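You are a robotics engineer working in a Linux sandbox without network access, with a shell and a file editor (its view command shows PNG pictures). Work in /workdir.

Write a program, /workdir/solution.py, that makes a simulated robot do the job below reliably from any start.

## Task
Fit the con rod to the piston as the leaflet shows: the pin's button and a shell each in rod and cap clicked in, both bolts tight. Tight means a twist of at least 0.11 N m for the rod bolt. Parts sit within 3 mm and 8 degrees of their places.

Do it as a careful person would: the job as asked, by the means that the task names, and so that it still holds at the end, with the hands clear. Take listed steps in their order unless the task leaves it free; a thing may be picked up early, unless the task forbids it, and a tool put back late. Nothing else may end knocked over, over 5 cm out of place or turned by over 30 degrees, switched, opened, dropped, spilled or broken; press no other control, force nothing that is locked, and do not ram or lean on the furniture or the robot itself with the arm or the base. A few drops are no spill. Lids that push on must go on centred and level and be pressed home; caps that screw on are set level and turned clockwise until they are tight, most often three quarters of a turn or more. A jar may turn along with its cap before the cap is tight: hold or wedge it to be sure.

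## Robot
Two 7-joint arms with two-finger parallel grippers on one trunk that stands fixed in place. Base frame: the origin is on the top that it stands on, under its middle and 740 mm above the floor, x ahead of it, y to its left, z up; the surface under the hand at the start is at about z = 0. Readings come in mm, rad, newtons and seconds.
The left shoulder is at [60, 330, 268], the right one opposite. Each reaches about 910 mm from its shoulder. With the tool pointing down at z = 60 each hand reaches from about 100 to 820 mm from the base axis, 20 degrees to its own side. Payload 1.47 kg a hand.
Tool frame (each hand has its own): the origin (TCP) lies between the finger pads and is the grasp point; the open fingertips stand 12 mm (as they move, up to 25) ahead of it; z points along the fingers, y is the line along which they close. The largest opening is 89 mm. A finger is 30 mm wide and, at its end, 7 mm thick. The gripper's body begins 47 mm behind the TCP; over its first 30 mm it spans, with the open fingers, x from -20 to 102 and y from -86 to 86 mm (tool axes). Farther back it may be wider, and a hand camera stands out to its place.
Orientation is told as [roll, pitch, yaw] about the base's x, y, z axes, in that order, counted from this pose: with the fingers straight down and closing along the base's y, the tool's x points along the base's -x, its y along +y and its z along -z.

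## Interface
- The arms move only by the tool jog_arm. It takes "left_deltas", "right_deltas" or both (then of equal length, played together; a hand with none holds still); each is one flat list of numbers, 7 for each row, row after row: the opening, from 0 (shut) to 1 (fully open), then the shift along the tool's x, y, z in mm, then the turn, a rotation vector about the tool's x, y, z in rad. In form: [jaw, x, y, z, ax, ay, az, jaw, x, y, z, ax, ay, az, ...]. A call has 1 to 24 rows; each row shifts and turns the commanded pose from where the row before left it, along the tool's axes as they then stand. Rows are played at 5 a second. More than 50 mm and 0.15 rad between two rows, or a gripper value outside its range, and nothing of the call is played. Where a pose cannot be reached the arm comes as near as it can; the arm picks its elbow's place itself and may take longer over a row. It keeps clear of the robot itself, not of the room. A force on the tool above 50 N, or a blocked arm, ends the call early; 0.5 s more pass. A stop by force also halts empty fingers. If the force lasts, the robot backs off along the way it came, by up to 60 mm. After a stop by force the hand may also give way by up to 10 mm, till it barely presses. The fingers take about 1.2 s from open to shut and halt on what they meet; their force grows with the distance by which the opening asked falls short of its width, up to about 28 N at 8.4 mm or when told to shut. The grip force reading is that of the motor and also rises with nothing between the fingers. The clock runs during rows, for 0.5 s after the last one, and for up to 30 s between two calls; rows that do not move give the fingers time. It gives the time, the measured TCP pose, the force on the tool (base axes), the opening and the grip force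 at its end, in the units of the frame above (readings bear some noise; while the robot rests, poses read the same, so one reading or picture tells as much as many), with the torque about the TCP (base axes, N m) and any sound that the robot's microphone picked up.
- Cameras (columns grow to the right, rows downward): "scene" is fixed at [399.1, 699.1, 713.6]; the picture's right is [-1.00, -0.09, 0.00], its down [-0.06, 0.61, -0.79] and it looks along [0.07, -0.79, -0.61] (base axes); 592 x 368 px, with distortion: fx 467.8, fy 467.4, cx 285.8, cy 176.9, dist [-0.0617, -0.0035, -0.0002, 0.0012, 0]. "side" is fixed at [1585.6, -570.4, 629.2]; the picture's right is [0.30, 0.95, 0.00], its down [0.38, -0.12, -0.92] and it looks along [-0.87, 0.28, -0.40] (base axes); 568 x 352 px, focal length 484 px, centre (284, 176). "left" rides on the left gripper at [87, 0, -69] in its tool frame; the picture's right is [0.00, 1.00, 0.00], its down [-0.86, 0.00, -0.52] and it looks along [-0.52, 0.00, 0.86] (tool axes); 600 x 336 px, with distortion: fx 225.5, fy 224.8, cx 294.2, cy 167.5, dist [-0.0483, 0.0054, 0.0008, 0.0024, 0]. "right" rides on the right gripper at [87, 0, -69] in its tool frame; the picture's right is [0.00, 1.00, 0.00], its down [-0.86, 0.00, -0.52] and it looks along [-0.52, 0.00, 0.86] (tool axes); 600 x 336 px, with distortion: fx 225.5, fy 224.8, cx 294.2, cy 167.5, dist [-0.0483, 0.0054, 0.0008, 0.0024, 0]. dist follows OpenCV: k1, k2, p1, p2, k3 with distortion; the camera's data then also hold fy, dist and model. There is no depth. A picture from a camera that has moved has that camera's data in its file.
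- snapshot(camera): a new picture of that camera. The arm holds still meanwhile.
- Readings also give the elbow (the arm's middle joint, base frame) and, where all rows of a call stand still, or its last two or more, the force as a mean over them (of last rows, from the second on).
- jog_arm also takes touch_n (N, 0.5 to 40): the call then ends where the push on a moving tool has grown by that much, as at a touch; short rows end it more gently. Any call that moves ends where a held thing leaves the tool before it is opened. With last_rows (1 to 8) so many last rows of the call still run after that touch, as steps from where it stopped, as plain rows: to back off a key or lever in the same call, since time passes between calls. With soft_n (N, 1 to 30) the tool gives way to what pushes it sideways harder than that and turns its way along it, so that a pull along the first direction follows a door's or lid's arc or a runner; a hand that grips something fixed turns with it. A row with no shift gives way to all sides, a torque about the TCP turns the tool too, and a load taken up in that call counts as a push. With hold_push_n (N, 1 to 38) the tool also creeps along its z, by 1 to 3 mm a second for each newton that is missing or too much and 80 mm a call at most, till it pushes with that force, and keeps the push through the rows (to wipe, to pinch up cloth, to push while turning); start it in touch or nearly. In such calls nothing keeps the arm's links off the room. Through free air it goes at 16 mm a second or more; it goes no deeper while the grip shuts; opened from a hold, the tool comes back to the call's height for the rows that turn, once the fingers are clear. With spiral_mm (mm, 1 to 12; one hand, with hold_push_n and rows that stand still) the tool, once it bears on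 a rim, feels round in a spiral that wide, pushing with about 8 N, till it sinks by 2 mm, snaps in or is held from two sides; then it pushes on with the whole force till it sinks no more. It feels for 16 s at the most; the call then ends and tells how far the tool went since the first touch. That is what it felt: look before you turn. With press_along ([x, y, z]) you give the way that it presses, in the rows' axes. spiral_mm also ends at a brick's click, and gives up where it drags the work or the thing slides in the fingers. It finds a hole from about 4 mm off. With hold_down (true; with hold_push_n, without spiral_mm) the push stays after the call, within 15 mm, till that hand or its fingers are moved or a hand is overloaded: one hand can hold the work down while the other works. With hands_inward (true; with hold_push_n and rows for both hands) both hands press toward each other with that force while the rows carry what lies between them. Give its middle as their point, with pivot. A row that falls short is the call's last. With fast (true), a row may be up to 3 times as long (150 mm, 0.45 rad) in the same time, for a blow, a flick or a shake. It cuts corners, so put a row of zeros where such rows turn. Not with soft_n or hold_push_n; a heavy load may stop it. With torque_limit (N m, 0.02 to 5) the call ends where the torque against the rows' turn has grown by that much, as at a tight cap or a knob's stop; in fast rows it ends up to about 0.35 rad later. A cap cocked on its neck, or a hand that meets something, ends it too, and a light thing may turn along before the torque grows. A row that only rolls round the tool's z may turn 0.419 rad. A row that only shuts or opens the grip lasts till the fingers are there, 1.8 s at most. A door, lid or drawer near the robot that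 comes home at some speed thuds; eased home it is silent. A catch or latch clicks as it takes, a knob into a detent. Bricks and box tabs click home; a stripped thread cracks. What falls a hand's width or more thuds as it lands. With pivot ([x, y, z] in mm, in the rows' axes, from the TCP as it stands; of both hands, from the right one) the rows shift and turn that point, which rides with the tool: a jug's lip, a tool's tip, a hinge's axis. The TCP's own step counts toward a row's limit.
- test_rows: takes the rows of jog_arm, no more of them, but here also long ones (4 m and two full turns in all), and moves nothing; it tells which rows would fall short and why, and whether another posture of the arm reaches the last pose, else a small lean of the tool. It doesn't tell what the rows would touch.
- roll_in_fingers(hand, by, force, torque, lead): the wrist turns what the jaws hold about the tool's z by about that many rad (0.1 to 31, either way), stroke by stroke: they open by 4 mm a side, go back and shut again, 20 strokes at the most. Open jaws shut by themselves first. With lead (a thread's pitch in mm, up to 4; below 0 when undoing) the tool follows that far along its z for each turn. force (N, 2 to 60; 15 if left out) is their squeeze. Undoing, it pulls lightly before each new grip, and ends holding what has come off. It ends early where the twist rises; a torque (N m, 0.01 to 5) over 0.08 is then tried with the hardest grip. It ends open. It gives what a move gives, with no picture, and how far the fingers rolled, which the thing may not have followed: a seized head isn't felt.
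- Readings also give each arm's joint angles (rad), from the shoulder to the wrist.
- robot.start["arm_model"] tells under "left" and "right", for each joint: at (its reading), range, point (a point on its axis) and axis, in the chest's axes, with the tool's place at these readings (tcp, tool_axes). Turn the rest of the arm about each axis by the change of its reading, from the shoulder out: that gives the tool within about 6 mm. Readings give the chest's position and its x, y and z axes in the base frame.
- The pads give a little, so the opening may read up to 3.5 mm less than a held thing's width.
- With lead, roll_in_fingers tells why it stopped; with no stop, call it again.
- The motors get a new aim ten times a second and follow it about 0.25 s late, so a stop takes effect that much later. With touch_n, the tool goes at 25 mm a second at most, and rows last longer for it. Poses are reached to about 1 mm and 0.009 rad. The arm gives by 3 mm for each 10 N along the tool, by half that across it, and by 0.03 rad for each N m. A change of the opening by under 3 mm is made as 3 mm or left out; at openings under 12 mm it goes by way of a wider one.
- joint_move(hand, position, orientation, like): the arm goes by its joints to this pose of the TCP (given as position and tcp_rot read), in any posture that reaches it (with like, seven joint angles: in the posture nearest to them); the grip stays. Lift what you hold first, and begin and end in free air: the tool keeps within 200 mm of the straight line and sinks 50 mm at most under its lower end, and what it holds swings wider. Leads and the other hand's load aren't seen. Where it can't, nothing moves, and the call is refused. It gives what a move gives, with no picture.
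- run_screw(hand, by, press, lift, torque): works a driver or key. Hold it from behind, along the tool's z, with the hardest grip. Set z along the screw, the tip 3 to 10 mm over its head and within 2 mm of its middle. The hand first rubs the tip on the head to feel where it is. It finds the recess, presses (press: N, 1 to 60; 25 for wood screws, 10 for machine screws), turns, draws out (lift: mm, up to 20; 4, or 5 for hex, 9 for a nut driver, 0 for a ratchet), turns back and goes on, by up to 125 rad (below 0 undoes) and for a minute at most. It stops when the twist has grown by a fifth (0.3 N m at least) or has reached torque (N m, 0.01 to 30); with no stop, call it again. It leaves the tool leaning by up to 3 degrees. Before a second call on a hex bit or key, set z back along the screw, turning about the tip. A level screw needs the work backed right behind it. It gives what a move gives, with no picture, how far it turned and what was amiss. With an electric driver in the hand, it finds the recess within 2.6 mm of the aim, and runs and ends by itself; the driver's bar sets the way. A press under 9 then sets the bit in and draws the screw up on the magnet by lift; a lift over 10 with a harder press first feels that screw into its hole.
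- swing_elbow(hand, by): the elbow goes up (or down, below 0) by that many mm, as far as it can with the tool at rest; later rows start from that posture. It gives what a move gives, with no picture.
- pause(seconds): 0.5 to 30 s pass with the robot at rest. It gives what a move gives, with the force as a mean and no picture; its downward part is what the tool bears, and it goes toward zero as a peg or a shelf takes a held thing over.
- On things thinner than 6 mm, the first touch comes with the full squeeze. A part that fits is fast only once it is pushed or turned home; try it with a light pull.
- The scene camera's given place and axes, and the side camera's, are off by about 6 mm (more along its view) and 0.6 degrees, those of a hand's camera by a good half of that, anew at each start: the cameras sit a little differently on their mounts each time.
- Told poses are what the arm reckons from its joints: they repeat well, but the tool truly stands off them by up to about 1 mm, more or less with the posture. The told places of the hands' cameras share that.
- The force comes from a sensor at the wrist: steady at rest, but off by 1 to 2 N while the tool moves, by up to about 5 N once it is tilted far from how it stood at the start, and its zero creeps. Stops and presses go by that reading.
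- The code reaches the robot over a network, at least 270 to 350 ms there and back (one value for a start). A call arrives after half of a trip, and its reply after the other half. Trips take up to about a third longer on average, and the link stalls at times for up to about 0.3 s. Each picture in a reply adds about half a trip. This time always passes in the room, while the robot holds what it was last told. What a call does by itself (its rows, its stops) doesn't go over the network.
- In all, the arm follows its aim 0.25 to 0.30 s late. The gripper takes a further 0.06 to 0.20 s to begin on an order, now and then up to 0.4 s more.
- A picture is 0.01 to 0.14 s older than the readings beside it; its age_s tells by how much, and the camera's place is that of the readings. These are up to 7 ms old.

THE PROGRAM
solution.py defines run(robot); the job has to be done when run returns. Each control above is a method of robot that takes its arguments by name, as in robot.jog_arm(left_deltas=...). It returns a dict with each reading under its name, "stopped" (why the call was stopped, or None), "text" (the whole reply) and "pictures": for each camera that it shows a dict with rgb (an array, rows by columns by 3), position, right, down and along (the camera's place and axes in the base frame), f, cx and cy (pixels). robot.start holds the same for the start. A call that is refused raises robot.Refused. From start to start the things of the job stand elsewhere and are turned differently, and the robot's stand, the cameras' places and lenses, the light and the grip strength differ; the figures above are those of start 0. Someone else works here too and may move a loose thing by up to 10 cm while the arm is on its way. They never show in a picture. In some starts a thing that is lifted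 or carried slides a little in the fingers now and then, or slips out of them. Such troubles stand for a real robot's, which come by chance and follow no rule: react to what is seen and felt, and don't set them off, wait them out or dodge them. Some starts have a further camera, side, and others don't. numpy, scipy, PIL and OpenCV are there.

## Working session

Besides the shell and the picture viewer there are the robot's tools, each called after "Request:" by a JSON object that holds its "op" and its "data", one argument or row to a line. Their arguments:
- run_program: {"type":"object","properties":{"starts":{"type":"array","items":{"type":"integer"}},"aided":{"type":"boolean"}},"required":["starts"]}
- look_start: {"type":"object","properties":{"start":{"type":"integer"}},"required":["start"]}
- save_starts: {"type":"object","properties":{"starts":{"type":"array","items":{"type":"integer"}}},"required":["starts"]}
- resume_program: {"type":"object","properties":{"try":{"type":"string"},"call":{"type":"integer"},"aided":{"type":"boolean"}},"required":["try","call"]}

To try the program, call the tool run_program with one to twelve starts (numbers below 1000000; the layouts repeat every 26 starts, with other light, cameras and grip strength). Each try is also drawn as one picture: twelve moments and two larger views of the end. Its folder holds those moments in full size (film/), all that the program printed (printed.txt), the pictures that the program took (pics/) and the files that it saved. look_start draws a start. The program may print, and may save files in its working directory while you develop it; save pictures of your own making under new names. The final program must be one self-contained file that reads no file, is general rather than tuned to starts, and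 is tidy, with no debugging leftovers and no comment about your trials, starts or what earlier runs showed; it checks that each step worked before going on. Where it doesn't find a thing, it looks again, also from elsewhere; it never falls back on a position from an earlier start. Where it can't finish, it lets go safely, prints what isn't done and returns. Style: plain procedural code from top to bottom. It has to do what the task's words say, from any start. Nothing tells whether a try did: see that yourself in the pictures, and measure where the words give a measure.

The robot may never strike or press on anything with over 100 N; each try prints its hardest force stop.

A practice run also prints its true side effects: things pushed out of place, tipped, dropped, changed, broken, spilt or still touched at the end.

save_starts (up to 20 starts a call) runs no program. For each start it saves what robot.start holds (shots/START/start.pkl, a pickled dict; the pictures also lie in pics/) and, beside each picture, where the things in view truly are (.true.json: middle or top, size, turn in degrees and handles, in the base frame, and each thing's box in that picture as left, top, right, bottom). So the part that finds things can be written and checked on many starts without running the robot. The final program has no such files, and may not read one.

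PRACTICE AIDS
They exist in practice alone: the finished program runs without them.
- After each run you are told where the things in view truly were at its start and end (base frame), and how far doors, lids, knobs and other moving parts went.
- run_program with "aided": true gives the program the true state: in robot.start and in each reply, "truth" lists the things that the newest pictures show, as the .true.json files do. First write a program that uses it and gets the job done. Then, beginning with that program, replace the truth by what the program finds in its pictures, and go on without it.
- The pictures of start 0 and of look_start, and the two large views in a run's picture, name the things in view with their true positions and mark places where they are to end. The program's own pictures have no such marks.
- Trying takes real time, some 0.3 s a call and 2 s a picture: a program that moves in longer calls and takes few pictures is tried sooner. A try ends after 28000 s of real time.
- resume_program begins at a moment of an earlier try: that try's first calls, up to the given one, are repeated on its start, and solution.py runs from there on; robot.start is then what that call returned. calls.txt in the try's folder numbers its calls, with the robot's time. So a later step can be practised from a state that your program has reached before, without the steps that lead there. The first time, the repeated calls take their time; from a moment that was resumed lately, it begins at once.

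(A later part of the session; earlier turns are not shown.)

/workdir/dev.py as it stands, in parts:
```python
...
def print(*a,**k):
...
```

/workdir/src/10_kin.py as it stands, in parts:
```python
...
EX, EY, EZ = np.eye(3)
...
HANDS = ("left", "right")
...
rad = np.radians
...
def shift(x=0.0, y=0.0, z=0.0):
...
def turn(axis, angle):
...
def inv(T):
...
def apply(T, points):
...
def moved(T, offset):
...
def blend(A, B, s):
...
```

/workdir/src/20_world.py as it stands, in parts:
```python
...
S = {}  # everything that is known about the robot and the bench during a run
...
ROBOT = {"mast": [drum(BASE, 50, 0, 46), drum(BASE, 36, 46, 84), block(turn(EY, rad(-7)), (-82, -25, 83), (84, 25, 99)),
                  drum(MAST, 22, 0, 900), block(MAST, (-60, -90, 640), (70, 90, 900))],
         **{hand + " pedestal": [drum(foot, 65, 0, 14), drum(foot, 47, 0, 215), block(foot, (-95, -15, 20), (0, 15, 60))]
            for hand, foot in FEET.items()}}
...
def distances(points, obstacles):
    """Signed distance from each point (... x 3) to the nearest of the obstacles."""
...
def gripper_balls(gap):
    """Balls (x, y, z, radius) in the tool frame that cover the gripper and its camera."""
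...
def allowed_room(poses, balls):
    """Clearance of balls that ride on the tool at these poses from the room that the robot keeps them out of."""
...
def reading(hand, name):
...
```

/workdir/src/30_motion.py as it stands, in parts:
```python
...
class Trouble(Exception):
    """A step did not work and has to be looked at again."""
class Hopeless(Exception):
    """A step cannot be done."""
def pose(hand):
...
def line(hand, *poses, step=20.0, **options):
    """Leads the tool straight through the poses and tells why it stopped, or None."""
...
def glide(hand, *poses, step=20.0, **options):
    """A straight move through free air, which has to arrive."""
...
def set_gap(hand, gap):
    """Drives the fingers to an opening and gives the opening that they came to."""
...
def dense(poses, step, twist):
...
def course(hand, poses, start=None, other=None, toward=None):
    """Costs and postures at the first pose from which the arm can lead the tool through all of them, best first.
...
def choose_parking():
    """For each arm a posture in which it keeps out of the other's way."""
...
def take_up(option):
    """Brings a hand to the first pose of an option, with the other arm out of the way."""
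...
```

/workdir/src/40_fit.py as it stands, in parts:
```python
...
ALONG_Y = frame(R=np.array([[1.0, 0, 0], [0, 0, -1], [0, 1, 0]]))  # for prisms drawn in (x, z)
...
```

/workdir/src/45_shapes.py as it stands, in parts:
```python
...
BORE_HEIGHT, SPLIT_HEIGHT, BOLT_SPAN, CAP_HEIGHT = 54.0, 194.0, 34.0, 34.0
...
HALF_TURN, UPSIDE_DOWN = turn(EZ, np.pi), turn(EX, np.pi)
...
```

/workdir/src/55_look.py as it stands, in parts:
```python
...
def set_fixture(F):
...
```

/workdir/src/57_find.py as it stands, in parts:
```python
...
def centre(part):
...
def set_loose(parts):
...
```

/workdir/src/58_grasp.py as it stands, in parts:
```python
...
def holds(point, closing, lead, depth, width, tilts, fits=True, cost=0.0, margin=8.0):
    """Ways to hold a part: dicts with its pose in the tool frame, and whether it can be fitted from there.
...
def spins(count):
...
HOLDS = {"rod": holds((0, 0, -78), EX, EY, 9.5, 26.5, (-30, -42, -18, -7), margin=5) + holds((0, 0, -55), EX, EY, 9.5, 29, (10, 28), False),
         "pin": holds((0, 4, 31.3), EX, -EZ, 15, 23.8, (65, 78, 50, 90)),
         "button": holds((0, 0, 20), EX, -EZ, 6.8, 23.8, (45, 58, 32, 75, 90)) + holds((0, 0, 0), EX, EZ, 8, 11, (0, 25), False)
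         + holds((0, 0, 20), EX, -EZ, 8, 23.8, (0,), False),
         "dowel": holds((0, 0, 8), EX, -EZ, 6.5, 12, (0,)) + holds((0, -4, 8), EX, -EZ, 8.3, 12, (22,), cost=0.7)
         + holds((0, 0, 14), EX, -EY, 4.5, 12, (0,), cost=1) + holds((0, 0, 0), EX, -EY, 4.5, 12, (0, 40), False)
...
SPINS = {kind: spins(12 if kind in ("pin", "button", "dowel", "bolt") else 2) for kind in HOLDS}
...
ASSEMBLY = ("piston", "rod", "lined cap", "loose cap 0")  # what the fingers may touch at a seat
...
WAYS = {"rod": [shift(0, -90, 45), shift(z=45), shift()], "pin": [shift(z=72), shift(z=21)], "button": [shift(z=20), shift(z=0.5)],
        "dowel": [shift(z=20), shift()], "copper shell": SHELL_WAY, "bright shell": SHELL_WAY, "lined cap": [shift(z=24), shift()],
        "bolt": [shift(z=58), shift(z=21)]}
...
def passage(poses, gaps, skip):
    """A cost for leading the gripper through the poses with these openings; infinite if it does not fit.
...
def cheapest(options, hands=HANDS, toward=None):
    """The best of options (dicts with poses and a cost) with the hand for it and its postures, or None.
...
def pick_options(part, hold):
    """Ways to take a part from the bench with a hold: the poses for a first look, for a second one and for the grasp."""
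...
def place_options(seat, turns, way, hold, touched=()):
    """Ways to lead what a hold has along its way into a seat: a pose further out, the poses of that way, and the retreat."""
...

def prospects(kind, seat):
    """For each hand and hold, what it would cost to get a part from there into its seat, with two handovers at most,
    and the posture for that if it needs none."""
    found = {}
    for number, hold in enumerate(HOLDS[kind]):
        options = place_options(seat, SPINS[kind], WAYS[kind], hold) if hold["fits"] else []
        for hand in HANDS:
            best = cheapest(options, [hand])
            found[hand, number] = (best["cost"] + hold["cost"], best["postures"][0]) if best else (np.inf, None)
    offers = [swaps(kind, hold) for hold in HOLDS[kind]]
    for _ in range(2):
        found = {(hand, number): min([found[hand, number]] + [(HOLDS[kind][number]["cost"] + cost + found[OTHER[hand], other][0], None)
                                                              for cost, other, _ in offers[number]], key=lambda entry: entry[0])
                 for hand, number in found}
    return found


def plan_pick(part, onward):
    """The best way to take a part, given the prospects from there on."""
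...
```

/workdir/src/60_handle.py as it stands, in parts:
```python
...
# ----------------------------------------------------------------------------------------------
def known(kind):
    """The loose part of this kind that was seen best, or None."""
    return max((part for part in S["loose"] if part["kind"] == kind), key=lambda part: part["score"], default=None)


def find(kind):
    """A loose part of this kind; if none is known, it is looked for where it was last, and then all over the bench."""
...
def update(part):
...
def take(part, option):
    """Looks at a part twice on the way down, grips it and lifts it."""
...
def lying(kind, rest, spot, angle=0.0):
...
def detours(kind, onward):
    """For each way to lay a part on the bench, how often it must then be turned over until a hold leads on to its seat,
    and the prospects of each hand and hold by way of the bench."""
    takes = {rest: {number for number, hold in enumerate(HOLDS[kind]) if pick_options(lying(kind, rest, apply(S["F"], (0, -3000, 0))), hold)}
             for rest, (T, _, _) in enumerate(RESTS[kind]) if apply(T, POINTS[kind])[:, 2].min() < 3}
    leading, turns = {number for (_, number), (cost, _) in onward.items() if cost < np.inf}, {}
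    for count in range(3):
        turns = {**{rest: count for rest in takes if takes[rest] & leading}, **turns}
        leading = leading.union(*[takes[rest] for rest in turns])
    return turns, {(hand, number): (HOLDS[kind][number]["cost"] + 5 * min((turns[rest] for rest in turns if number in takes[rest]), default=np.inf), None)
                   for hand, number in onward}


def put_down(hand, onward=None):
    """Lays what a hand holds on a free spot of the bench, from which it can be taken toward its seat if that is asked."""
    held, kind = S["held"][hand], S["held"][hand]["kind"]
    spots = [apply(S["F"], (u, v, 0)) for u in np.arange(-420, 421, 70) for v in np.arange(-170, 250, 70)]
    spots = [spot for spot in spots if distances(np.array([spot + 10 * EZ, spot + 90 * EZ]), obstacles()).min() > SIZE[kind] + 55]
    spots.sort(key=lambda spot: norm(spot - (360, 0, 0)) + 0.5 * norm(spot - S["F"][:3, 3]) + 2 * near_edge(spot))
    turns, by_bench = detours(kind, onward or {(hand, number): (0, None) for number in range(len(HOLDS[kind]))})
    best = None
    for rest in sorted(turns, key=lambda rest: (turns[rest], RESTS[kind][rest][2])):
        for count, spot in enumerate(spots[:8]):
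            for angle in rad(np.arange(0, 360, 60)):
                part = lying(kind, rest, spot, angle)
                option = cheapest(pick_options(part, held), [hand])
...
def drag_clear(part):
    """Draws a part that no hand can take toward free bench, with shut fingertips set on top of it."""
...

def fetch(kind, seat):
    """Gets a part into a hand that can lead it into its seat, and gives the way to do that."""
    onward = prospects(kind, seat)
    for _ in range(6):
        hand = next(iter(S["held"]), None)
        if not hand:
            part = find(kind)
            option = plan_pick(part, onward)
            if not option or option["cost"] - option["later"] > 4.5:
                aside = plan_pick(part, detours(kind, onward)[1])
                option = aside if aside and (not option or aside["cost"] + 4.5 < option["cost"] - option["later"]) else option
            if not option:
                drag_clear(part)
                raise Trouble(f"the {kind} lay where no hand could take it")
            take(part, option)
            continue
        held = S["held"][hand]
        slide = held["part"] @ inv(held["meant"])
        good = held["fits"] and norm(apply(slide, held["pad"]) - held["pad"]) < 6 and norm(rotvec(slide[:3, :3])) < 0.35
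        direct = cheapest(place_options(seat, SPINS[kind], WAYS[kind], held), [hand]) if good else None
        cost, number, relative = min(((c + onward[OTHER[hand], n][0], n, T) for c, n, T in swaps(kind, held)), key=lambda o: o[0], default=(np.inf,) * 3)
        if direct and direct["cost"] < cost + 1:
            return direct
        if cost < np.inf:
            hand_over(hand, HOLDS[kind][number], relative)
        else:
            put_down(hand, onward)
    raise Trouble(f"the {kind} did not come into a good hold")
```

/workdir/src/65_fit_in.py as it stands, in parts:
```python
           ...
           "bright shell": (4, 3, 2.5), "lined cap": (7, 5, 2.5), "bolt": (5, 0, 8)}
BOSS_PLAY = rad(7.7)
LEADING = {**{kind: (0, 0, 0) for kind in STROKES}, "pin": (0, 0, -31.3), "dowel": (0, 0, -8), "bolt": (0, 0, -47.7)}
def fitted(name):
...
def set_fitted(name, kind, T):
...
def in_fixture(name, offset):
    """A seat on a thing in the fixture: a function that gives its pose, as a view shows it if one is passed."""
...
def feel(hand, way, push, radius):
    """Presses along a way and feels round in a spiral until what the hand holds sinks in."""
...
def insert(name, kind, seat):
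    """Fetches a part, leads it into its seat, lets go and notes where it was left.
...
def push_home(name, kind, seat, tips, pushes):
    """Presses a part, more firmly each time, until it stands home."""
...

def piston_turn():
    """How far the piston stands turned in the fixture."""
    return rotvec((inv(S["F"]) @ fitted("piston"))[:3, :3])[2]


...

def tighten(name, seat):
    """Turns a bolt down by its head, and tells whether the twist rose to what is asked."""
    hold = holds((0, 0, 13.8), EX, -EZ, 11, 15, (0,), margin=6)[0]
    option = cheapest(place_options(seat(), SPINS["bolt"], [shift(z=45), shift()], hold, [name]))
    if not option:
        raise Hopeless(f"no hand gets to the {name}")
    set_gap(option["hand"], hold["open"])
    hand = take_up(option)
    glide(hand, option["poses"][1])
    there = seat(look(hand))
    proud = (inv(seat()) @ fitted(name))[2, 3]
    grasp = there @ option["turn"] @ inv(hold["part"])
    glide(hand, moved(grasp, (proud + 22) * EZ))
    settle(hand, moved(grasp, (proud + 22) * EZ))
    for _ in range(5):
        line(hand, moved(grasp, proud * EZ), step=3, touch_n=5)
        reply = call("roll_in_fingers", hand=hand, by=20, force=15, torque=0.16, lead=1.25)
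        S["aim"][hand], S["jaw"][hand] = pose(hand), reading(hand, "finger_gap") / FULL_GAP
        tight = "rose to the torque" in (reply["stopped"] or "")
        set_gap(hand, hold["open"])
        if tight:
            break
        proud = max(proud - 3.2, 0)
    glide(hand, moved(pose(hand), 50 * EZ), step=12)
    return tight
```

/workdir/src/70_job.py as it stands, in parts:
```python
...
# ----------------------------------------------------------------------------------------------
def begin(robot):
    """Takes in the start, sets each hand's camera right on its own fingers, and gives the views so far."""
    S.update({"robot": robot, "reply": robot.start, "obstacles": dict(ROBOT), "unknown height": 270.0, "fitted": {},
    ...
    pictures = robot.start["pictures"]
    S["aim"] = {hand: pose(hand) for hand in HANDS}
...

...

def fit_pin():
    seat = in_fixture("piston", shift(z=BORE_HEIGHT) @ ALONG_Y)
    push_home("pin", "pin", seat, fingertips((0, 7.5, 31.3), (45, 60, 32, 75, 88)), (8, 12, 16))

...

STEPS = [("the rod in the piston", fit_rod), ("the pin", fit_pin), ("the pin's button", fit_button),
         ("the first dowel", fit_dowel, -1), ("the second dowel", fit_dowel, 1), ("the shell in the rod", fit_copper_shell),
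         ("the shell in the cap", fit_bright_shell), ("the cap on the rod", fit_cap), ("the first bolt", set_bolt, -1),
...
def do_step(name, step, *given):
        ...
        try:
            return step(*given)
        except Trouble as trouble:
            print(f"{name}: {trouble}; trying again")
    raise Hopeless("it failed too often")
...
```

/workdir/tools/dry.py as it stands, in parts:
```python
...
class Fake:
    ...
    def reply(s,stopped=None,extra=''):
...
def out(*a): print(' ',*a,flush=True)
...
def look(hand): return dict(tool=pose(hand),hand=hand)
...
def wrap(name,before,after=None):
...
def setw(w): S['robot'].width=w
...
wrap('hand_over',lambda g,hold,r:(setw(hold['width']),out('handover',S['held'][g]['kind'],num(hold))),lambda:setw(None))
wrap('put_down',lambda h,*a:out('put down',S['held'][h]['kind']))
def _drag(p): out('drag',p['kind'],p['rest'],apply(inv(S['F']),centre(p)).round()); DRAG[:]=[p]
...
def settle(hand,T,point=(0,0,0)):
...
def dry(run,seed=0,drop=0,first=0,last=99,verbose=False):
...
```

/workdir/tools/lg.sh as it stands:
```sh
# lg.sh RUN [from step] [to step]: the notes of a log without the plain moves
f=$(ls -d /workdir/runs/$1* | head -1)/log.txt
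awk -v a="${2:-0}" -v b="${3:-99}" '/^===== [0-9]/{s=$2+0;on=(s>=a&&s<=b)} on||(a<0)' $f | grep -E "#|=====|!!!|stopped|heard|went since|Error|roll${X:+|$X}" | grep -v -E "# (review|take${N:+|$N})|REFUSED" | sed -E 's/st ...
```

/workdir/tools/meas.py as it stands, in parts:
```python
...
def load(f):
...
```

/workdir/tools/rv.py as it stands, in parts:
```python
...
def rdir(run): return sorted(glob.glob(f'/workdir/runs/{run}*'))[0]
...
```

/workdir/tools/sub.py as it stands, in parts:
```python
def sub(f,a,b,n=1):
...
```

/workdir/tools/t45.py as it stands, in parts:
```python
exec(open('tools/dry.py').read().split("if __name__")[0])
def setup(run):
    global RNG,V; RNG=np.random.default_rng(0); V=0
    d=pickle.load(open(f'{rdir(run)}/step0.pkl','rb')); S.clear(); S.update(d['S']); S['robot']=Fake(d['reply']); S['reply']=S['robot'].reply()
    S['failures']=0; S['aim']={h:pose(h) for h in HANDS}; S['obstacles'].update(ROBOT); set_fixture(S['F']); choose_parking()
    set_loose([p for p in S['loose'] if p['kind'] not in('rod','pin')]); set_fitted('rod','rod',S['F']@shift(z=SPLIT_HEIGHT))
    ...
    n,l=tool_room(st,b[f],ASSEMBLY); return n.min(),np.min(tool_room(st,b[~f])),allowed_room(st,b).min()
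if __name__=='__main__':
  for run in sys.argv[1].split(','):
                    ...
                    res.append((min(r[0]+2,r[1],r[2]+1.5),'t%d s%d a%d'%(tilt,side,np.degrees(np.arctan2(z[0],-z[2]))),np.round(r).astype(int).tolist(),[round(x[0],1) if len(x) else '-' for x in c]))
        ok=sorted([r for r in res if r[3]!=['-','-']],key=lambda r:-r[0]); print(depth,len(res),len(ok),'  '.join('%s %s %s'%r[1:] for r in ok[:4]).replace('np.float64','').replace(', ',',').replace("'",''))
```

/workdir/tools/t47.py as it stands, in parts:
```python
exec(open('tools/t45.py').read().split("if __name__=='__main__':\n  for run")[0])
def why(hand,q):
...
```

```bash
cd /workdir; cat > tools/t50.py <<'E'
exec(open('tools/t45.py').read().split("if __name__")[0])
def setup2(run):
    global RNG,V; RNG=np.random.default_rng(0); V=0
    d=pickle.load(open(f'{rdir(run)}/step0.pkl','rb')); S.clear(); S.update(d['S']); S['robot']=Fake(d['reply']); S['reply']=S['robot'].reply()
    S['failures']=0; S['aim']={h:pose(h) for h in HANDS}; S['obstacles'].update(ROBOT); set_fixture(S['F']); choose_parking()
    set_loose([p for p in S['loose'] if p['kind'] not in('rod',)]); set_fitted('rod','rod',S['F']@shift(z=SPLIT_HEIGHT))
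if __name__=='__main__':
  for run in sys.argv[1].split(','):
    setup2(run); print('==',run,S['F'][:2,3].round(),[ (p['kind'][:3],centre(p)[:2].round().astype(int).tolist()) for p in S['loose']])
    part=known('pin')
    for n,hold in enumerate(HOLDS['pin']):
        o=pick_options(part,hold); print(' hold',n,len(o),[ (round(c['cost'],1) if c else '-') for c in (cheapest(o,[h]) for h in HANDS)])
    for G in (np.eye(4),HALF_TURN):
        seat=fitted('piston')@G@shift(z=BORE_HEIGHT)@ALONG_Y; on=prospects('pin',seat)
        for h in HANDS: print('  ',h,' '.join('%d:%.1f'%(n,on[h,n][0]) for n in range(len(HOLDS['pin'])) if on[h,n][0]<np.inf))
E
OMP_NUM_THREADS=1 python3 tools/t50.py 033_start11,033_start15,033_start19,033_start21,033_start23 2>&1 | sed 's/np.float64//g'; grep -E "#.*(before|after)" runs/036_start11/log.txt
```

```text
Traceback (most recent call last):
  File "/workdir/tools/t50.py", line 1, in <module>
    exec(open('tools/t45.py').read().split("if __name__")[0])
    ~~~~^^^^^^^^^^^^^^^^^^^^^^^^^^^^^^^^^^^^^^^^^^^^^^^^^^^^^
  File "<string>", line 1
    exec(open('tools/dry.py').read().split("
                                           ^
SyntaxError: unterminated string literal (detected at line 1)
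 # before con rod [209.0 -250.0 115.0] -90.0 0
 # before slipper piston [210.0 -250.0 45.0] -90.0 90
 # after con rod [209.0 -250.0 115.0] 90.0 0
 # after slipper piston [209.0 -250.0 45.0] 87.0 90
```

```bash
cd /workdir; sed -i "1s/.*/exec(open('tools\/dry.py').read().split('if __na'+'me__')[0])/" tools/t50.py; sed -i "s/^if __name__=='__main__':/if sys.argv[0].endswith('t50.py'):/" tools/t50.py; OMP_NUM_THREADS=1 python3 tools/t50.py 033_start11,033_start15,033_start19,033_start21,033_start23 2>&1 | sed 's/np.float64//g'; W=170 sh tools/lg.sh 036 0 30
```

```text
== 033_start11 [ 210. -250.] [('cap', [316, -220]), ('bol', [410, -398]), ('bol', [321, -406]), ('cop', [297, 17]), ('but', [286, -645]), ('bri', [220, 102]), ('pin', [130, -430]), ('dow', [28, -530]), ('dow', [191, -606])]
 hold 0 4 ['-', (1.8)]
 hold 1 4 ['-', (1.4)]
 hold 2 7 ['-', (2.2)]
 hold 3 7 ['-', (2.4)]
 hold 4 3 ['-', (1.1)]
 hold 5 0 ['-', '-']
 hold 6 9 ['-', (2.9)]
 hold 7 9 ['-', (2.0)]
   left 
   right 
   left 
   right 
== 033_start15 [159.   0.] [('bol', [303, -23]), ('cap', [264, -110]), ('cop', [273, 68]), ('bri', [284, 373]), ('bol', [40, -113]), ('but', [151, -271]), ('pin', [79, -179]), ('dow', [158, -160]), ('dow', [114, -128])]
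 hold 0 5 [(3.6), (2.0)]
 hold 1 6 [(1.8), (1.9)]
 hold 2 8 ['-', (2.4)]
 hold 3 8 [(3.6), (1.9)]
 hold 4 4 [(2.0), (1.3)]
 hold 5 6 [(2.3), (1.9)]
 hold 6 9 [(4.6), (2.2)]
 hold 7 9 [(4.2), (2.3)]
   left 
   right 
   left 0:4.1 1:0.2 2:4.4 3:1.8 4:0.8 5:0.7 6:4.9 7:4.9
   right 0:4.2 1:0.1 2:4.5 3:1.8 4:0.8 5:0.7 6:5.0 7:5.0
== 033_start19 [210. -50.] [('cap', [352, -3]), ('bol', [428, -175]), ('bol', [332, -289]), ('bri', [302, 126]), ('but', [380, 67]), ('cop', [102, 10]), ('pin', [130, -229]), ('dow', [296, -218]), ('dow', [151, -400])]
 hold 0 3 ['-', (1.6)]
 hold 1 4 [(1.7), (1.6)]
 hold 2 4 ['-', (2.2)]
 hold 3 7 [(3.0), (2.0)]
 hold 4 1 [(2.7), (1.1)]
 hold 5 0 ['-', '-']
 hold 6 6 ['-', (2.7)]
 hold 7 6 ['-', (1.7)]
   left 0:7.7 1:7.7 2:8.0 3:8.0 4:8.2 5:8.2 6:8.5 7:8.5
   right 0:11.7 1:3.7 2:12.0 3:12.0 4:12.2 5:12.2 6:12.5 7:12.5
   left 0:4.2 1:0.4 2:4.4 3:2.0 4:0.9 5:0.9 6:4.9 7:4.9
   right 0:4.4 1:0.2 2:4.6 3:1.8 4:0.8 5:0.6 6:5.1 7:5.1
== 033_start21 [210. 250.] [('cap', [324, 370]), ('bol', [267, 122]), ('but', [468, 114]), ('cop', [241, 458]), ('bri', [115, 764]), ('bol', [15, 234]), ('pin', [130, 70]), ('dow', [342, 216]), ('dow', [73, -48])]
 hold 0 5 [(0.8), (0.9)]
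 hold 1 5 [(0.8), (1.0)]
 hold 2 9 [(0.9), (1.0)]
 hold 3 9 [(0.8), (1.0)]
 hold 4 3 [(0.8), (0.9)]
 hold 5 3 [(0.9), (1.0)]
 hold 6 9 [(1.2), (1.0)]
 hold 7 9 [(1.1), (1.1)]
   left 
   right 
   left 0:5.1 1:0.2 2:5.4 3:2.1 4:0.8 5:0.7 6:5.9 7:5.9
   right 0:4.2 1:1.1 2:4.5 3:2.7 4:2.6 5:2.0 6:5.0 7:5.0
== 033_start23 [211. 350.] [('cap', [106, 686]), ('cop', [318, 634]), ('bol', [236, 50]), ('but', [91, 458]), ('bri', [317, 222]), ('bol', [170, 216]), ('pin', [131, 171]), ('dow', [77, 95]), ('dow', [124, 253])]
 hold 0 5 [(2.2), (3.9)]
 hold 1 5 [(2.4), (3.6)]
 hold 2 9 [(2.0), (2.6)]
 hold 3 9 [(2.1), (2.3)]
 hold 4 3 [(1.6), '-']
 hold 5 3 [(3.4), '-']
 hold 6 10 [(1.8), (2.9)]
 hold 7 10 [(1.9), (2.8)]
   left 
   right 
   left 0:6.0 1:0.2 2:6.3 3:2.2 4:0.8 5:0.7 6:6.8 7:6.8
   right 0:4.2 1:2.0 2:4.5 3:4.5 4:4.7 5:4.7 6:5.0 7:5.0
===== 1 the pin call 27 27s
 # drag_clear pin [ 130 -430 26.] 7s
!!! the pin: the pin lay where no hand could take it; trying again
 # drag_clear pin [ 124 -430 12.] 7s
!!! the pin: the pin lay where no hand could take it; trying again
 # drag_clear pin [ 129 -430 26.] 6s
!!! the pin: the pin lay where no hand could take it; trying again
 # drag_clear pin [ 125 -443 12.] 6s
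!!! the pin: the pin lay where no hand could take it; trying again
73 r r: 11 touc: 3 [119.3 -445.3 60.5] f [0.3 -1.0 0.2] g 0.0 row 3 touch 
 # drag_clear pin [ 117 -438 12.] 9s
!!! the pin: the pin lay where no hand could take it; trying again
 # drag_clear pin [ 120 -440 12.] 4s
!!! the pin: the pin lay where no hand could take it; trying again
93 r r: 10 touc: 3 [133.2 -435.4 64.9] f [0.4 -0.7 0.4] g 0.0 row 7 touch 
 # drag_clear pin [ 131 -430 26.] 10s
!!! the pin: the pin lay where no hand could take it; trying again
109 r r: 10 touc: 3 [138.5 -426.9 66.1] f [-0.3 -0.1 1.5] g 0.0 row 7 touch 
 # drag_clear pin [ 138 -429 26.] 12s
!!! the pin: the pin lay where no hand could take it; trying again
123 r r: 10 touc: 3 [142.4 -434.6 65.2] f [0.5 -0.1 1.5] g 0.0 row 7 touch 
 # drag_clear pin [ 140 -430 26.] 12s
!!! the pin: the pin lay where no hand could take it; trying again
141 r r: 11 touc: 3 [158.2 -426.6 64.3] f [1.8 -0.3 2.2] g 0.0 row 2 touch 
 # drag_clear pin [ 150 -429 13.] 12s
!!! the pin: the pin lay where no hand could take it; trying again
!!! the pin: the right hand did not arrive None; trying again
!!! the pin: the right hand did not arrive None; trying again
 i=[s[0] for s in STEPS].indexname; LAST[drop]=True; dumpstep%d%i; note=====inamecallLOG[0].n%.0fs%time.time-LOG[0].t; _do_stepname*a
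===== end 187s
```

```bash
cd /workdir; head -32 runs/036_start11/log.txt | cut -c1-200; python3 - <<'E'
import json,glob
o=[]
for s in range(26):
    t=json.load(open(sorted(glob.glob(f'shots/{s}/pics/*scene*.true.json'))[0]))
    t=t if isinstance(t,list) else t.get('things',t)
    d={x['name']:x for x in t}
    o.append((s,[d[k]['yaw'] for k in d if 'piston' in k or 'fixture' in k]))
print(o)
E
python3 -c "
import pickle,glob,numpy as np
from scipy.spatial.transform import Rotation as R
for f in sorted(glob.glob('/workdir/runs/036_start11/views/*.pkl'))[:3]:
    d=pickle.load(open(f,'rb')); print(f[-7:],d['reply']['right_tcp_rot'],d['reply']['right_joint angles'])
"; tail -3 runs/036_start11/jm.txt | cut -c1-150; sed -n 1,60p runs/036_start11/calls.txt | tail -3 | cut -c1-200
```

```text
1 snapshot scene
 # before con rod [209.0 -250.0 115.0] -90.0 0
 # before slipper piston [210.0 -250.0 45.0] -90.0 90
2 jog_a r r: 2 [209.9 -250.4 265.0] f [0.2 -0.6 -0.5] g 34.0  
3 joint r [330.2 -203.6 272.4] f [0.3 -0.1 -0.1] g 34.0  dq 0.03
4 joint r [410.3 -147.2 342.1] f [0.8 -0.3 -0.4] g 34.0  dq 0.03
5 joint r [417.8 -89.5 433.0] f [0.4 -0.8 -0.1] g 34.0  dq 0.11
6 joint r [357.7 -43.2 488.2] f [0.8 -0.7 -0.5] g 34.0  dq 0.01
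7 joint r [269.3 -24.8 475.4] f [0.8 -1.1 -0.2] g 34.0  dq 0.02
8 joint r [202.0 -51.1 400.1] f [0.7 -0.9 0.2] g 34.0  dq 0.02
9 joint r [184.9 -128.1 304.8] f [0.4 -0.7 0.4] g 34.0  dq 0.04
10 joint r [209.3 -250.1 242.2] f [0.0 0.0 -0.2] g 34.0  dq 0.05
11 snapshot right
  # refresh [-0.35 0.08 -0.35] pis: [-0.0 -0.2 0.0 0.0 0.0 -0.1] rod: [-0.1 -0.4 193.9 -0.1 0.2 0.1] [0.71 0.7 ] 
12 jog_a r r: 4 [209.0 -250.4 200.1] f [-0.2 0.1 -0.4] g 34.0  
13 jog_a r r: 1 [209.9 -249.6 200.3] f [-0.1 0.0 -0.2] g 34.0  
14 jog_a r r: 1 [209.1 -250.4 199.3] f [0.6 -0.2 -0.4] g 34.0  
15 jog_a r r: 5 touc: 5 [208.8 -249.2 181.9] f [0.3 -0.4 0.1] g 34.0  
16 jog_a r r: 2 [209.6 -250.2 181.6] f [2.2 -1.8 0.3] g 23.9  
17 jog_a r r: 5 [208.8 -249.7 196.9] f [0.4 -0.2 -4.8] g 23.9  
18 jog_a r r: 1 [209.4 -250.6 200.1] f [0.1 0.0 -4.5] g 23.9  
19 jog_a r r: 24 torq: 1.0 [209.4 -249.3 198.8] f [0.6 0.2 -3.6] g 23.9  
20 jog_a r r: 7 torq: 1.0 [209.6 -249.7 198.6] f [0.8 0.1 -5.4] g 23.9  
21 jog_a r r: 1 [209.6 -249.5 199.0] f [0.6 0.0 -4.8] g 23.9  
22 jog_a r r: 1 [209.1 -250.1 200.0] f [1.3 -0.2 -4.1] g 23.9  
23 jog_a r r: 11 touc: 14 [209.5 -250.3 181.7] f [2.0 1.5 3.1] g 23.9  
24 jog_a r r: 2 [209.5 -250.4 181.7] f [0.2 -0.3 0.5] g 33.6  
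25 jog_a r r: 5 [209.0 -250.7 239.9] f [0.2 0.0 0.0] g 33.6  
26 jog_a r r: 1 [209.7 -250.1 241.5] f [0.5 0.1 -0.3] g 33.6  
27 snapshot scene
 # after con rod [209.0 -250.0 115.0] 90.0 0
 # after slipper piston [209.0 -250.0 45.0] 87.0 90
[(0, [135.0]), (1, [135.0]), (2, [135.0]), (3, [135.0]), (4, [135.0]), (5, [135.0]), (6, [135.0]), (7, [135.0]), (8, [135.0]), (9, [135.0]), (10, [135.0]), (11, [-90.0]), (12, [135.0]), (13, [135.0]), (14, [135.0]), (15, [-90.0]), (16, [135.0]), (17, [135.0]), (18, [135.0]), (19, [-90.0]), (20, [135.0]), (21, [-90.0]), (22, [135.0]), (23, [-90.0]), (24, [135.0]), (25, [135.0])]
011.pkl [0.0, 0.005, -1.573] [1.114, -1.3, -0.374, 2.78, -0.358, 1.634, -0.585]
034.pkl [-0.002, 0.784, -0.784] [0.318, -0.838, -1.107, 2.641, -0.403, 1.796, -2.585]
037.pkl [0.0, 0.545, -1.569] [0.002, -0.939, -0.941, 2.621, -0.257, 1.545, -2.079]
153 right 0.191 -0.925 -1.063 2.612 -0.417 1.712 -1.516 0.204 -0.939 -1.072 2.609 -0.424 1.719 -1.504 55.0 55.0
154 right 0.459 -0.879 -1.215 2.629 -0.434 1.756 -2.496 0.457 -0.874 -1.211 2.632 -0.435 1.754 -2.499 39.0 38.0
159 right 0.848 -0.933 -1.133 2.686 -0.612 1.906 -2.75 0.827 -0.92 -1.117 2.691 -0.607 1.894 -2.766 39.0 38.0
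58 129.1 s snapshot
59 131.2 s jog_arm
60 134.7 s jog_arm
```

```bash
cd /workdir; head -10 runs/036_start11/jm.txt | cut -c1-130 | tail -4; grep -n "def align" -A45 src/40_fit.py; grep -n "def fit" -A12 src/40_fit.py;  grep -n "def freedoms" -A8 src/40_fit.py
```

```text
9 right 1.211 -1.24 -0.416 2.735 0.011 1.274 -0.526 1.176 -1.232 -0.4 2.738 0.042 1.274 -0.553 56.0 57.0
10 right 1.16 -1.31 -0.395 2.774 -0.382 1.651 -0.55 1.114 -1.3 -0.374 2.78 -0.358 1.634 -0.585 48.0 48.0
29 right 0.095 -1.156 0.197 2.603 0.181 1.687 1.771 0.089 -1.161 0.199 2.604 0.185 1.686 1.766 46.0 46.0
30 right 0.152 -1.077 -0.13 2.612 0.035 1.715 0.683 0.168 -1.08 -0.141 2.613 0.028 1.714 0.698 53.0 53.0
218:def align(sights, search):
219-    """Finds by how much of each way the shapes have to move to lie on the pictures' edges.
220-
221-    A sight is a view, a shape, its pose, its ways, and prisms that stand in front of it.
222-    Gives the amounts, and the share of the shapes' edges that were found."""
223-    count = len(sights[0][3])
224-    amount = np.zeros(count)
225-    for spread, reach in ([(1.0, 0), (0.3, 0)] if search else []) + [(0, 2.5), (0, 2.0), (0, 1.5), (0, None)]:
226-        seen = []
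227-        for view, model, T, ways, cover in sights:
228-            points, pixels, normals = seen_edges(view, model, displaced(T, amount @ ways), cover)
229-            if len(points):
230-                speed = ways[:, :3] + np.cross(ways[:, 3:], points[:, None])
231-                seen.append((view, pixels, normals, (project(view, points[:, None] + 0.01 * speed) - pixels[:, None]) * 100))
232-        if sum(len(s[1]) for s in seen) < 8:
233-            return amount, 0.0
234-        if spread:
235-            tries = RANDOM.normal(size=(int(1500 * spread), count)) * spread
236-            tries[0] = 0
237-            worth = []
238-            for view, pixels, normals, motion in seen:
239-                some = slice(None, None, len(pixels) // 200 + 1)
240-                x, y = normals[some].T
241-                slants = sample(view["slants"], pixels[some] + np.tensordot(tries, motion[some], (1, 1)))
242-                worth.append(np.sum(slants * np.c_[x * x - 0.4 * y * y, 2.8 * x * y, y * y - 0.4 * x * x].astype(np.float32), axis=2))
243-            amount = amount + tries[np.argmax(np.hstack(worth).mean(axis=1) - 0.006 * np.sum((amount + tries) ** 2, axis=1))]
244-            continue
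245-        offset, clear = np.hstack([edge_offsets(view, pixels, normals, reach or 1.5) for view, pixels, normals, _ in seen])
246-        if reach is None:
247-            return amount, float(np.mean(clear * np.exp(-(offset / 0.9) ** 2)))
248-        J = np.concatenate([np.sum(motion * normals[:, None], axis=2) for _, _, normals, motion in seen])
249-        trust = clear * np.concatenate([np.full(len(s[1]), min(1.0, 150 / len(s[1]))) for s in seen])
250-        step = np.zeros(count)
251-        for _ in range(4):
252-            weight = trust / (1 + ((offset - J @ step) / (0.3 * reach)) ** 2)
253-            step = np.linalg.solve(J.T @ (J * weight[:, None]) + np.eye(count), J.T @ (weight * offset) - amount)
254-        amount = amount + step
255-
256-
257-def fit(views, model, T, ways, cover=(), search=True):
258-    """The pose near T at which a shape fits these hand views best, and how well it does."""
259-    amount, quality = align([(view, model, T, ways, view["gripper"] + list(cover)) for view in views], search)
260-    return displaced(T, amount @ ways), quality
257:def fit(views, model, T, ways, cover=(), search=True):
258-    """The pose near T at which a shape fits these hand views best, and how well it does."""
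259-    amount, quality = align([(view, model, T, ways, view["gripper"] + list(cover)) for view in views], search)
260-    return displaced(T, amount @ ways), quality
202:def freedoms(pivot, R, shifts, turns):
203-    """The ways that a pose may be off: along the axes of R and about them through a pivot, by about so many mm and degrees.
204-
205-    Each is a row with the shift at the base's origin and the turn."""
206-    ways = np.zeros((6, 6))
207-    ways[:3, :3], ways[3:, 3:] = R.T * np.array(shifts)[:, None], R.T * rad(turns)[:, None]
208-    ways[3:, :3] = np.cross(pivot, ways[3:, 3:])
209-    return ways[np.r_[shifts, turns] > 0]
210-
```

```bash
cd /workdir; cp -r src src_bak_036; cat tools/sub.py; python3 - <<'E'
import sys; sys.path.insert(0,'tools')
from sub import sub
# ---- room for the way into a seat
sub('src/58_grasp.py','''def prospects(kind, seat):
    """For each hand and hold, what it would cost to get a part from there into its seat, with two handovers at most,
    and the posture for that if it needs none."""
    found = {}
    for number, hold in enumerate(HOLDS[kind]):
        options = place_options(seat, SPINS[kind], WAYS[kind], hold) if hold["fits"] else []
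''','''def seat_options(kind, seat, hold, gone):
    """Ways to lead a part into its seat with a hold, once the loose parts of some kinds are gone."""
    loose = S["loose"]
    set_loose([part for part in loose if part["kind"] not in gone])
    found = place_options(seat, SPINS[kind], WAYS[kind], hold) if hold["fits"] else []
    set_loose(loose)
    return found


def free_way(kind, seat):
    """The best way into a seat with any hold, were no loose parts about; its cost is infinite if there is none."""
    options = [{**option, "cost": option["cost"] + hold["cost"]} for hold in HOLDS[kind] for option in seat_options(kind, seat, hold, HOLDS)]
    return cheapest(options) or {"cost": np.inf}


def prospects(kind, seat):
    """For each hand and hold, what it would cost to get a part from there into its seat, with two handovers at most,
    and the posture for that if it needs none."""
    found = {}
    for number, hold in enumerate(HOLDS[kind]):
        options = seat_options(kind, seat, hold, [kind])
''')
sub('src/60_handle.py','''for v in np.arange(-170, 250, 70)]
''','''for v in np.arange(-170, 250, 70) if abs(u) > 100 or "button" not in S["to fit"]]
''')
sub('src/60_handle.py','''def fetch(kind, seat):
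    """Gets a part into a hand that can lead it into its seat, and gives the way to do that."""
    onward = prospects(kind, seat)
    for _ in range(6):
''','''def lay_aside(part):
    """Moves a loose part to a free spot, where it is to lie the way it is laid out if a hold allows that."""
    kind = part["kind"]
    option = plan_pick(part, {(hand, number): (hold["cost"] + 6 * (not pick_options(lying(kind, 0, apply(S["F"], FAR_OFF)), hold)), None)
                              for hand in HANDS for number, hold in enumerate(HOLDS[kind])})
    if option:
        take(part, option)
        put_down(option["hand"])
    else:
        drag_clear(part)
        find(kind)


def make_room(kind, seat):
    """Lays aside the loose parts that bar the way into a seat, and gives the prospects for that seat."""
    for _ in range(3):
        onward = prospects(kind, seat)
        least = min(cost for cost, _ in onward.values())
        way = free_way(kind, seat) if least > 3 else None
        if not way or way["cost"] + 2.5 >= least:
            break
        balls = gripper_balls(way["hold"]["open"])
        centres = np.array([apply(T, balls[:, :3]) for T in dense(way["poses"], 12, 0.1)])
        others = [part for part in S["loose"] if part["kind"] != kind and (kind, part["kind"]) != ("bright shell", "cap")]
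        if others:
            lay_aside(min(others, key=lambda part: (distances(centres, S["obstacles"][part["name"]]) - balls[:, 3]).min()))
    if least == np.inf:
        raise Trouble(f"no hand gets to the seat of the {kind}")
    return onward


def fetch(kind, seat):
    """Gets a part into a hand that can lead it into its seat, and gives the way to do that."""
    onward = make_room(kind, seat)
    for _ in range(6):
''')
sub('src/60_handle.py','apply(S["F"], (0, -3000, 0))','apply(S["F"], FAR_OFF)')
sub('src/60_handle.py','''def known(kind):''','''FAR_OFF = (0, -3000, 0)  # a spot with nothing round it, in the fixture's frame


def known(kind):''')
s=open('src/65_fit_in.py').read()
a,b=s.index('def piston_turn'),s.index('def tighten')
s=s[:a]+'''def turned_round():
    """Whether the piston stands the other way round than it did at first."""
    return (inv(S["F"]) @ fitted("piston"))[0, 0] < 0


def turn_round():
    """Lifts the rod off its rests by its big end, turns it half round and sets it down again; the piston goes along.

    Without the pin, the small end drives the piston between its bosses, with some play that has to be made up for."""
    seat, hold = in_fixture("rod", np.eye(4)), holds((0, 0, -25.4), EY, -EZ, 11, 24, (0,), margin=5)[0]
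    options = []
    for half in (np.pi, -np.pi):
        angles = [*np.linspace(0, half, 4), half + np.sign(half) * (PIN_PLAY if "pin" in S["fitted"] else BOSS_PLAY), half]
        way = [shift(z=60), shift(), *[shift(z=17) @ turn(EZ, angle) for angle in angles], HALF_TURN, shift(z=60) @ HALF_TURN]
        for G in SPINS["rod"]:
            poses = [seat() @ G @ station @ inv(hold["part"]) for station in way]
            options.append({"poses": poses, "cost": passage(poses, [hold["width"]], ASSEMBLY)})
    option = cheapest(options)
    if not option:
        raise Hopeless("no hand gets to the rod to turn it")
    set_gap(option["hand"], hold["open"])
    hand, planned = take_up(option), seat()
    above, grasp, *turning, down, away = seat(look(hand)) @ inv(planned) @ np.array(option["poses"])
    glide(hand, above, blend(above, grasp, 0.7))
    settle(hand, blend(above, grasp, 0.7))
    if line(hand, grasp, step=4, touch_n=5) or abs(set_gap(hand, 0) - hold["width"] + 1) > 4:
        set_gap(hand, hold["open"])
        line(hand, above)
        raise Trouble("the fingers did not get hold of the rod")
    glide(hand, turning[0], step=4)
    stopped = line(hand, *turning[1:], torque_limit=1.0)
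    if stopped or reading(hand, "finger_gap") < hold["width"] - 7:
        raise Hopeless(f"the rod could not be turned ({stopped})")
    settle(hand, turning[-1])
    line(hand, moved(down, -4 * EZ), step=2, touch_n=14)
    if pose(hand)[2, 3] > down[2, 3] + 2.5:
        feel(hand, -EZ, 8, 3)
    set_gap(hand, hold["open"])
    for name in {"piston", "rod", "pin", "button"} & set(S["fitted"]):
        set_fitted(name, name, S["F"] @ HALF_TURN @ inv(S["F"]) @ fitted(name))
    glide(hand, moved(pose(hand), 60 * EZ), step=12)


'''+s[b:]
s=s.replace('BOSS_PLAY = rad(7.7)','BOSS_PLAY, PIN_PLAY = rad(4.8), rad(1.5)  # how far the rod turns before the piston follows, without the pin and with it')
open('src/65_fit_in.py','w').write(s)
sub('src/70_job.py','''def fit_pin():
    seat = in_fixture("piston", shift(z=BORE_HEIGHT) @ ALONG_Y)
    push_home("pin", "pin", seat, fingertips''','''def face_bore():
    """Turns the piston round if its open side is hard to get at and the other side is not."""
    here, there = (free_way("pin", fitted("piston") @ G @ PIN_SEAT)["cost"] for G in (np.eye(4), HALF_TURN))
    if there + 2.5 < here:
        turn_round()


def face_back():
    if turned_round():
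        turn_round()
    if (inv(S["F"]) @ fitted("rod"))[0, 0] < 0:
        pass


def fit_pin():
    push_home("pin", "pin", in_fixture("piston", PIN_SEAT), fingertips''')
sub('src/70_job.py','''    if (inv(S["F"]) @ fitted("rod"))[0, 0] < 0:
        pass
''','')
sub('src/70_job.py','''def begin(robot):''','''PIN_SEAT = shift(z=BORE_HEIGHT) @ ALONG_Y


def begin(robot):''')
sub('src/70_job.py','''STEPS = [("the rod in the piston", fit_rod), ("the pin", fit_pin), ("the pin's button", fit_button),
''','''STEPS = [("the rod in the piston", fit_rod), ("getting at the piston's bore", face_bore), ("the pin", fit_pin),
         ("the pin's button", fit_button), ("setting the piston as it stood", face_back),
''')
sub('src/70_job.py','''        try:
            return step(*given)
''','''        try:
            return step(*given)
''')
E
grep -n "held" src/70_job.py
```

```text
def sub(f,a,b,n=1):
    f='/workdir/'+(f if '/' in f or f=='dev.py' else 'src/'+f); s=open(f).read(); assert s.count(a)==n,(f,a[:80],s.count(a)); open(f,'w').write(s.replace(a,b))
12:              "loose": [], "dropped": set(), "last seen": {}, "held": {}, "heard": [], "failures": 0, "jaw": {hand: 1.0 for hand in HANDS},
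140:    """Puts down what is still held and takes the hands away from the work."""
141:    for hand in sorted(HANDS, key=lambda hand: hand not in S["held"]):
144:                if hand in S["held"]:
```

```bash
cd /workdir; python3 - <<'E'
import sys; sys.path.insert(0,'tools')
from sub import sub
sub('src/60_handle.py','''    """Lays aside the loose parts that bar the way into a seat, and gives the prospects for that seat."""
''','''    """Lays aside the loose parts that bar the way into a seat, and gives the prospects for that seat."""
    for hand in [hand for hand, held in S["held"].items() if held["kind"] != kind]:
        put_down(hand)
    for lost in S["dropped"] & set(S["to fit"]) - {kind}:
        find(lost)
''')
sub('tools/dry.py',"wrap('put_down'","wrap('turn_round',lambda:(setw(24),out('turn')),lambda:setw(None)); wrap('lay_aside',lambda p:out('lay aside',p['kind']))\nwrap('put_down'")
E
(OMP_NUM_THREADS=1 python3 tools/dry.py 033_start11,033_start15,033_start19 > /tmp/a.txt 2>&1 &) ; OMP_NUM_THREADS=1 python3 tools/dry.py 033_start21,033_start23,033_start18 2>&1 | tail -60; sleep 20; cat /tmp/a.txt
```

```text
== 033_start21 0 [210. 250.]
  turn
  turn
  drag dowel 0 [ 297. -137.    8.]
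the second dowel: the dowel lay where no hand could take it; trying again
  drag dowel 0 [ 320. -176.    8.]
the second dowel: the dowel lay where no hand could take it; trying again
  handover lined cap [1]
  OK 32s calls 364 paths 47 failed 0 in 3s
== 033_start23 0 [211. 350.]
  turn
  turn
  drag dowel 0 [ 97. -87.   8.]
the second dowel: the dowel lay where no hand could take it; trying again
  put down dowel
  handover lined cap [16]
  handover lined cap [1]
  OK 36s calls 424 paths 48 failed 0 in 5s
== 033_start18 0 [ 452. -255.]
  put down copper shell
  put down bright shell
  handover lined cap [2]
  drag bolt 0 [107.  24.   6.]
the first bolt: the bolt lay where no hand could take it; trying again
  put down bolt
  OK 28s calls 391 paths 46 failed 0 in 6s
== 033_start11 0 [ 210. -250.]
the pin: no hand gets to the seat of the pin; trying again
the pin: no hand gets to the seat of the pin; trying again
the pin: no hand gets to the seat of the pin; trying again
the pin: no hand gets to the seat of the pin; trying again
the pin: no hand gets to the seat of the pin; trying again
the pin: no hand gets to the seat of the pin; trying again
the pin: no hand gets to the seat of the pin; trying again
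the pin: no hand gets to the seat of the pin; trying again
the pin: no hand gets to the seat of the pin; trying again
the pin: no hand gets to the seat of the pin; trying again
the pin: no hand gets to the seat of the pin; trying again
the pin: no hand gets to the seat of the pin; trying again
  FAILED the pin it failed too often 7s calls 34 paths 3 failed 0 in 1s
== 033_start15 0 [159.   0.]
  turn
  turn
  handover lined cap [1]
  OK 27s calls 396 paths 51 failed 0 in 8s
== 033_start19 0 [210. -50.]
  turn
  turn
  handover lined cap [1]
  OK 21s calls 348 paths 41 failed 0 in 3s
```

```bash
cd /workdir; cat > tools/t51.py <<'E'
exec(open('tools/t50.py').read().split('if sys.ar'+'gv[0]')[0])
setup2('033_start11')
for G in (np.eye(4),HALF_TURN):
    seat=fitted('piston')@G@PIN_SEAT
    for hold in HOLDS['pin']:
        o=seat_options('pin',seat,hold,HOLDS); c=cheapest(o)
        print(len(o),c and round(c['cost'],1),end=' | ')
    print()
print({k:len(v) for k,v in S['obstacles'].items()}); print(S['fitted'].get('leaflet',(0,np.eye(4)))[1].round(2), apply(inv(S['F']),S['fitted']['leaflet'][1][:3,3]))
E
OMP_NUM_THREADS=1 python3 tools/t51.py
```

```text
0 None | 0 None | 0 None | 0 None | 0 None | 0 None | 0 None | 0 None | 
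0 None | 0 None | 0 None | 0 None | 0 None | 0 None | 0 None | 0 None | 
{'mast': 5, 'left pedestal': 3, 'right pedestal': 3, 'posts': 15, 'piston': 1, 'holders': 6, 'wall': 2, 'cartons': 1, 'leaflet': 9, 'rod': 9, 'loose cap 0': 5, 'loose bolt 0': 3, 'loose bolt 1': 3, 'loose copper shell 0': 1, 'loose button 0': 2, 'loose bright shell 0': 1, 'loose pin 0': 1, 'loose dowel 0': 1, 'loose dowel 1': 1}
[[ -0.34   0.94   0.   533.22]
 [ -0.94  -0.34   0.   -85.97]
 [  0.     0.     1.     0.  ]
 [  0.     0.     0.     1.  ]] [-164.02  323.26    0.  ]
```

View /workdir/shots/11/pics/000_scene.png

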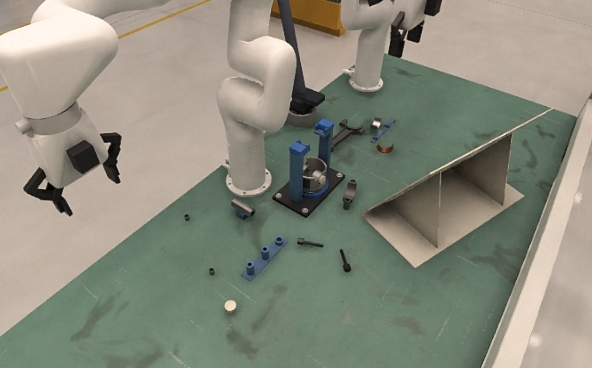

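```bash
cd /workdir; cat > tools/t51.py <<'E'
exec(open('tools/t50.py').read().split('if sys.ar'+'gv[0]')[0])
setup2('033_start11'); set_loose([])
seat=fitted('piston')@HALF_TURN@PIN_SEAT
print(seat.round(2))
for tilt in (50,65,78,84,90,96):
  for side,hold in enumerate(holds((0,4,31.3),EX,-EZ,15,23.8,(tilt,))):
    res=[]
    for k,G in enumerate(spins(24)):
        poses=[seat@G@st@inv(hold['part']) for st in WAYS['pin']]
        if poses[0][2,2]>0.1: continue
        st=np.array(dense(poses,12,.1)); b=gripper_balls(hold['open']); c=st[:,None,:3,3]+b[:,:3]@np.swapaxes(st[:,:3,:3],1,2)
        d={n:(distances(c,o)-b[:,3]).min() for n,o in S['obstacles'].items() if n not in('piston',)}; d['floor']=(c[...,2]-b[:,3]).min(); d['keep']=allowed_room(st,b).min()
        n=min(d,key=d.get); res.append((round(d[n]),n[:5],k*15,[round(x[0],1) if len(x) else '-' for x in (course(h,poses)[0] for h in HANDS)] if d[n]>-5 else ''))
    print(tilt,side,str(sorted(res,key=lambda r:-r[0])[:4]).replace('np.float64',''))
E
OMP_NUM_THREADS=1 python3 tools/t51.py; python3 - <<'E'
import json,glob
t=json.load(open('/workdir/shots/11/pics/000_scene.true.json')); t=t if isinstance(t,list) else t.get('things',t)
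for x in t: print(x['name'],x.get('centre'),x.get('yaw'),x.get('size'))
E
```

```text
[[   0.01    0.      1.    209.84]
 [   1.      0.     -0.01 -250.25]
 [   0.      1.      0.     54.  ]
 [   0.      0.      0.      1.  ]]
50 0 [(-3, 'posts', 240, ['-', (0.1)]), (-4, 'posts', 255, ['-', (0.1)]), (-9, 'leafl', 165, ''), (-9, 'leafl', 225, '')]
50 1 [(-25, 'leafl', 120, ''), (-25, 'leafl', 135, ''), (-25, 'leafl', 180, ''), (-25, 'leafl', 225, '')]
65 0 [(-3, 'posts', 120, [(1.2), (0.2)]), (-3, 'posts', 240, ['-', (0.1)]), (-4, 'posts', 105, [(1.5), (0.5)]), (-4, 'posts', 135, [(1.7), (0.2)])]
65 1 [(-6, 'leafl', 255, ''), (-11, 'floor', 270, ''), (-12, 'leafl', 240, ''), (-16, 'leafl', 225, '')]
78 0 [(-4, 'posts', 120, [(1.0), (0.2)]), (-4, 'posts', 240, ['-', (0.1)]), (-5, 'posts', 105, [(1.0), (0.2)]), (-5, 'posts', 255, ['-', (0.1)])]
78 1 [(1, 'posts', 150, [(1.0), (0.2)]), (-1, 'posts', 225, ['-', (0.4)]), (-2, 'leafl', 165, [(1.0), (0.3)]), (-3, 'leafl', 135, [(1.2), (0.1)])]
84 0 [(-4, 'posts', 120, [(1.0), (0.2)]), (-4, 'posts', 240, ['-', (0.2)]), (-5, 'posts', 105, [(1.0), (0.2)]), (-5, 'posts', 255, ['-', (0.1)])]
84 1 [(-4, 'posts', 120, [(1.0), (0.1)]), (-4, 'posts', 240, ['-', (0.3)]), (-5, 'leafl', 105, ''), (-5, 'posts', 255, ['-', (0.2)])]
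90 0 [(-5, 'posts', 120, [(1.0), (0.2)]), (-5, 'posts', 240, ['-', (0.4)]), (-6, 'posts', 105, ''), (-7, 'posts', 255, '')]
90 1 [(-4, 'posts', 120, [(1.0), (0.1)]), (-4, 'posts', 240, ['-', (0.4)]), (-6, 'posts', 105, ''), (-7, 'posts', 255, '')]
96 0 [(-8, 'posts', 105, ''), (-8, 'posts', 255, ''), (-13, 'posts', 120, ''), (-13, 'posts', 240, '')]
96 1 [(-4, 'posts', 120, [(1.0), (0.1)]), (-4, 'posts', 240, ['-', (0.4)]), (-8, 'posts', 105, ''), (-8, 'posts', 255, '')]
con rod [163.0, -22.0, 12.0] 177.0 [85.0, 24.0, 158.0]
gudgeon pin [130.0, -429.0, 26.0] -90.0 [24.0, 24.0, 64.0]
rod cap [316.0, -219.0, 17.0] 109.0 [85.0, 24.0, 34.0]
ring dowel [27.0, -530.0, 8.0] -118.0 [12.0, 11.0, 16.0]
ring dowel [191.0, -606.0, 8.0] -100.0 [12.0, 11.0, 16.0]
pin button [286.0, -645.0, 10.0] 150.0 [24.0, 24.0, 20.0]
copper bearing shell [297.0, 17.0, 13.0] 23.0 [50.0, 22.0, 25.0]
bright bearing shell [219.0, 105.0, 13.0] -79.0 [50.0, 22.0, 25.0]
rod bolt [321.0, -406.0, 6.0] 91.0 [16.0, 16.0, 62.0]
rod bolt [410.0, -397.0, 6.0] 71.0 [16.0, 16.0, 62.0]
leaflet [532.0, -86.0, 133.0] -110.0 [420.0, 193.0, 265.0]
slipper piston [210.0, -250.0, 45.0] -90.0 [84.0, 66.0, 84.0]
```

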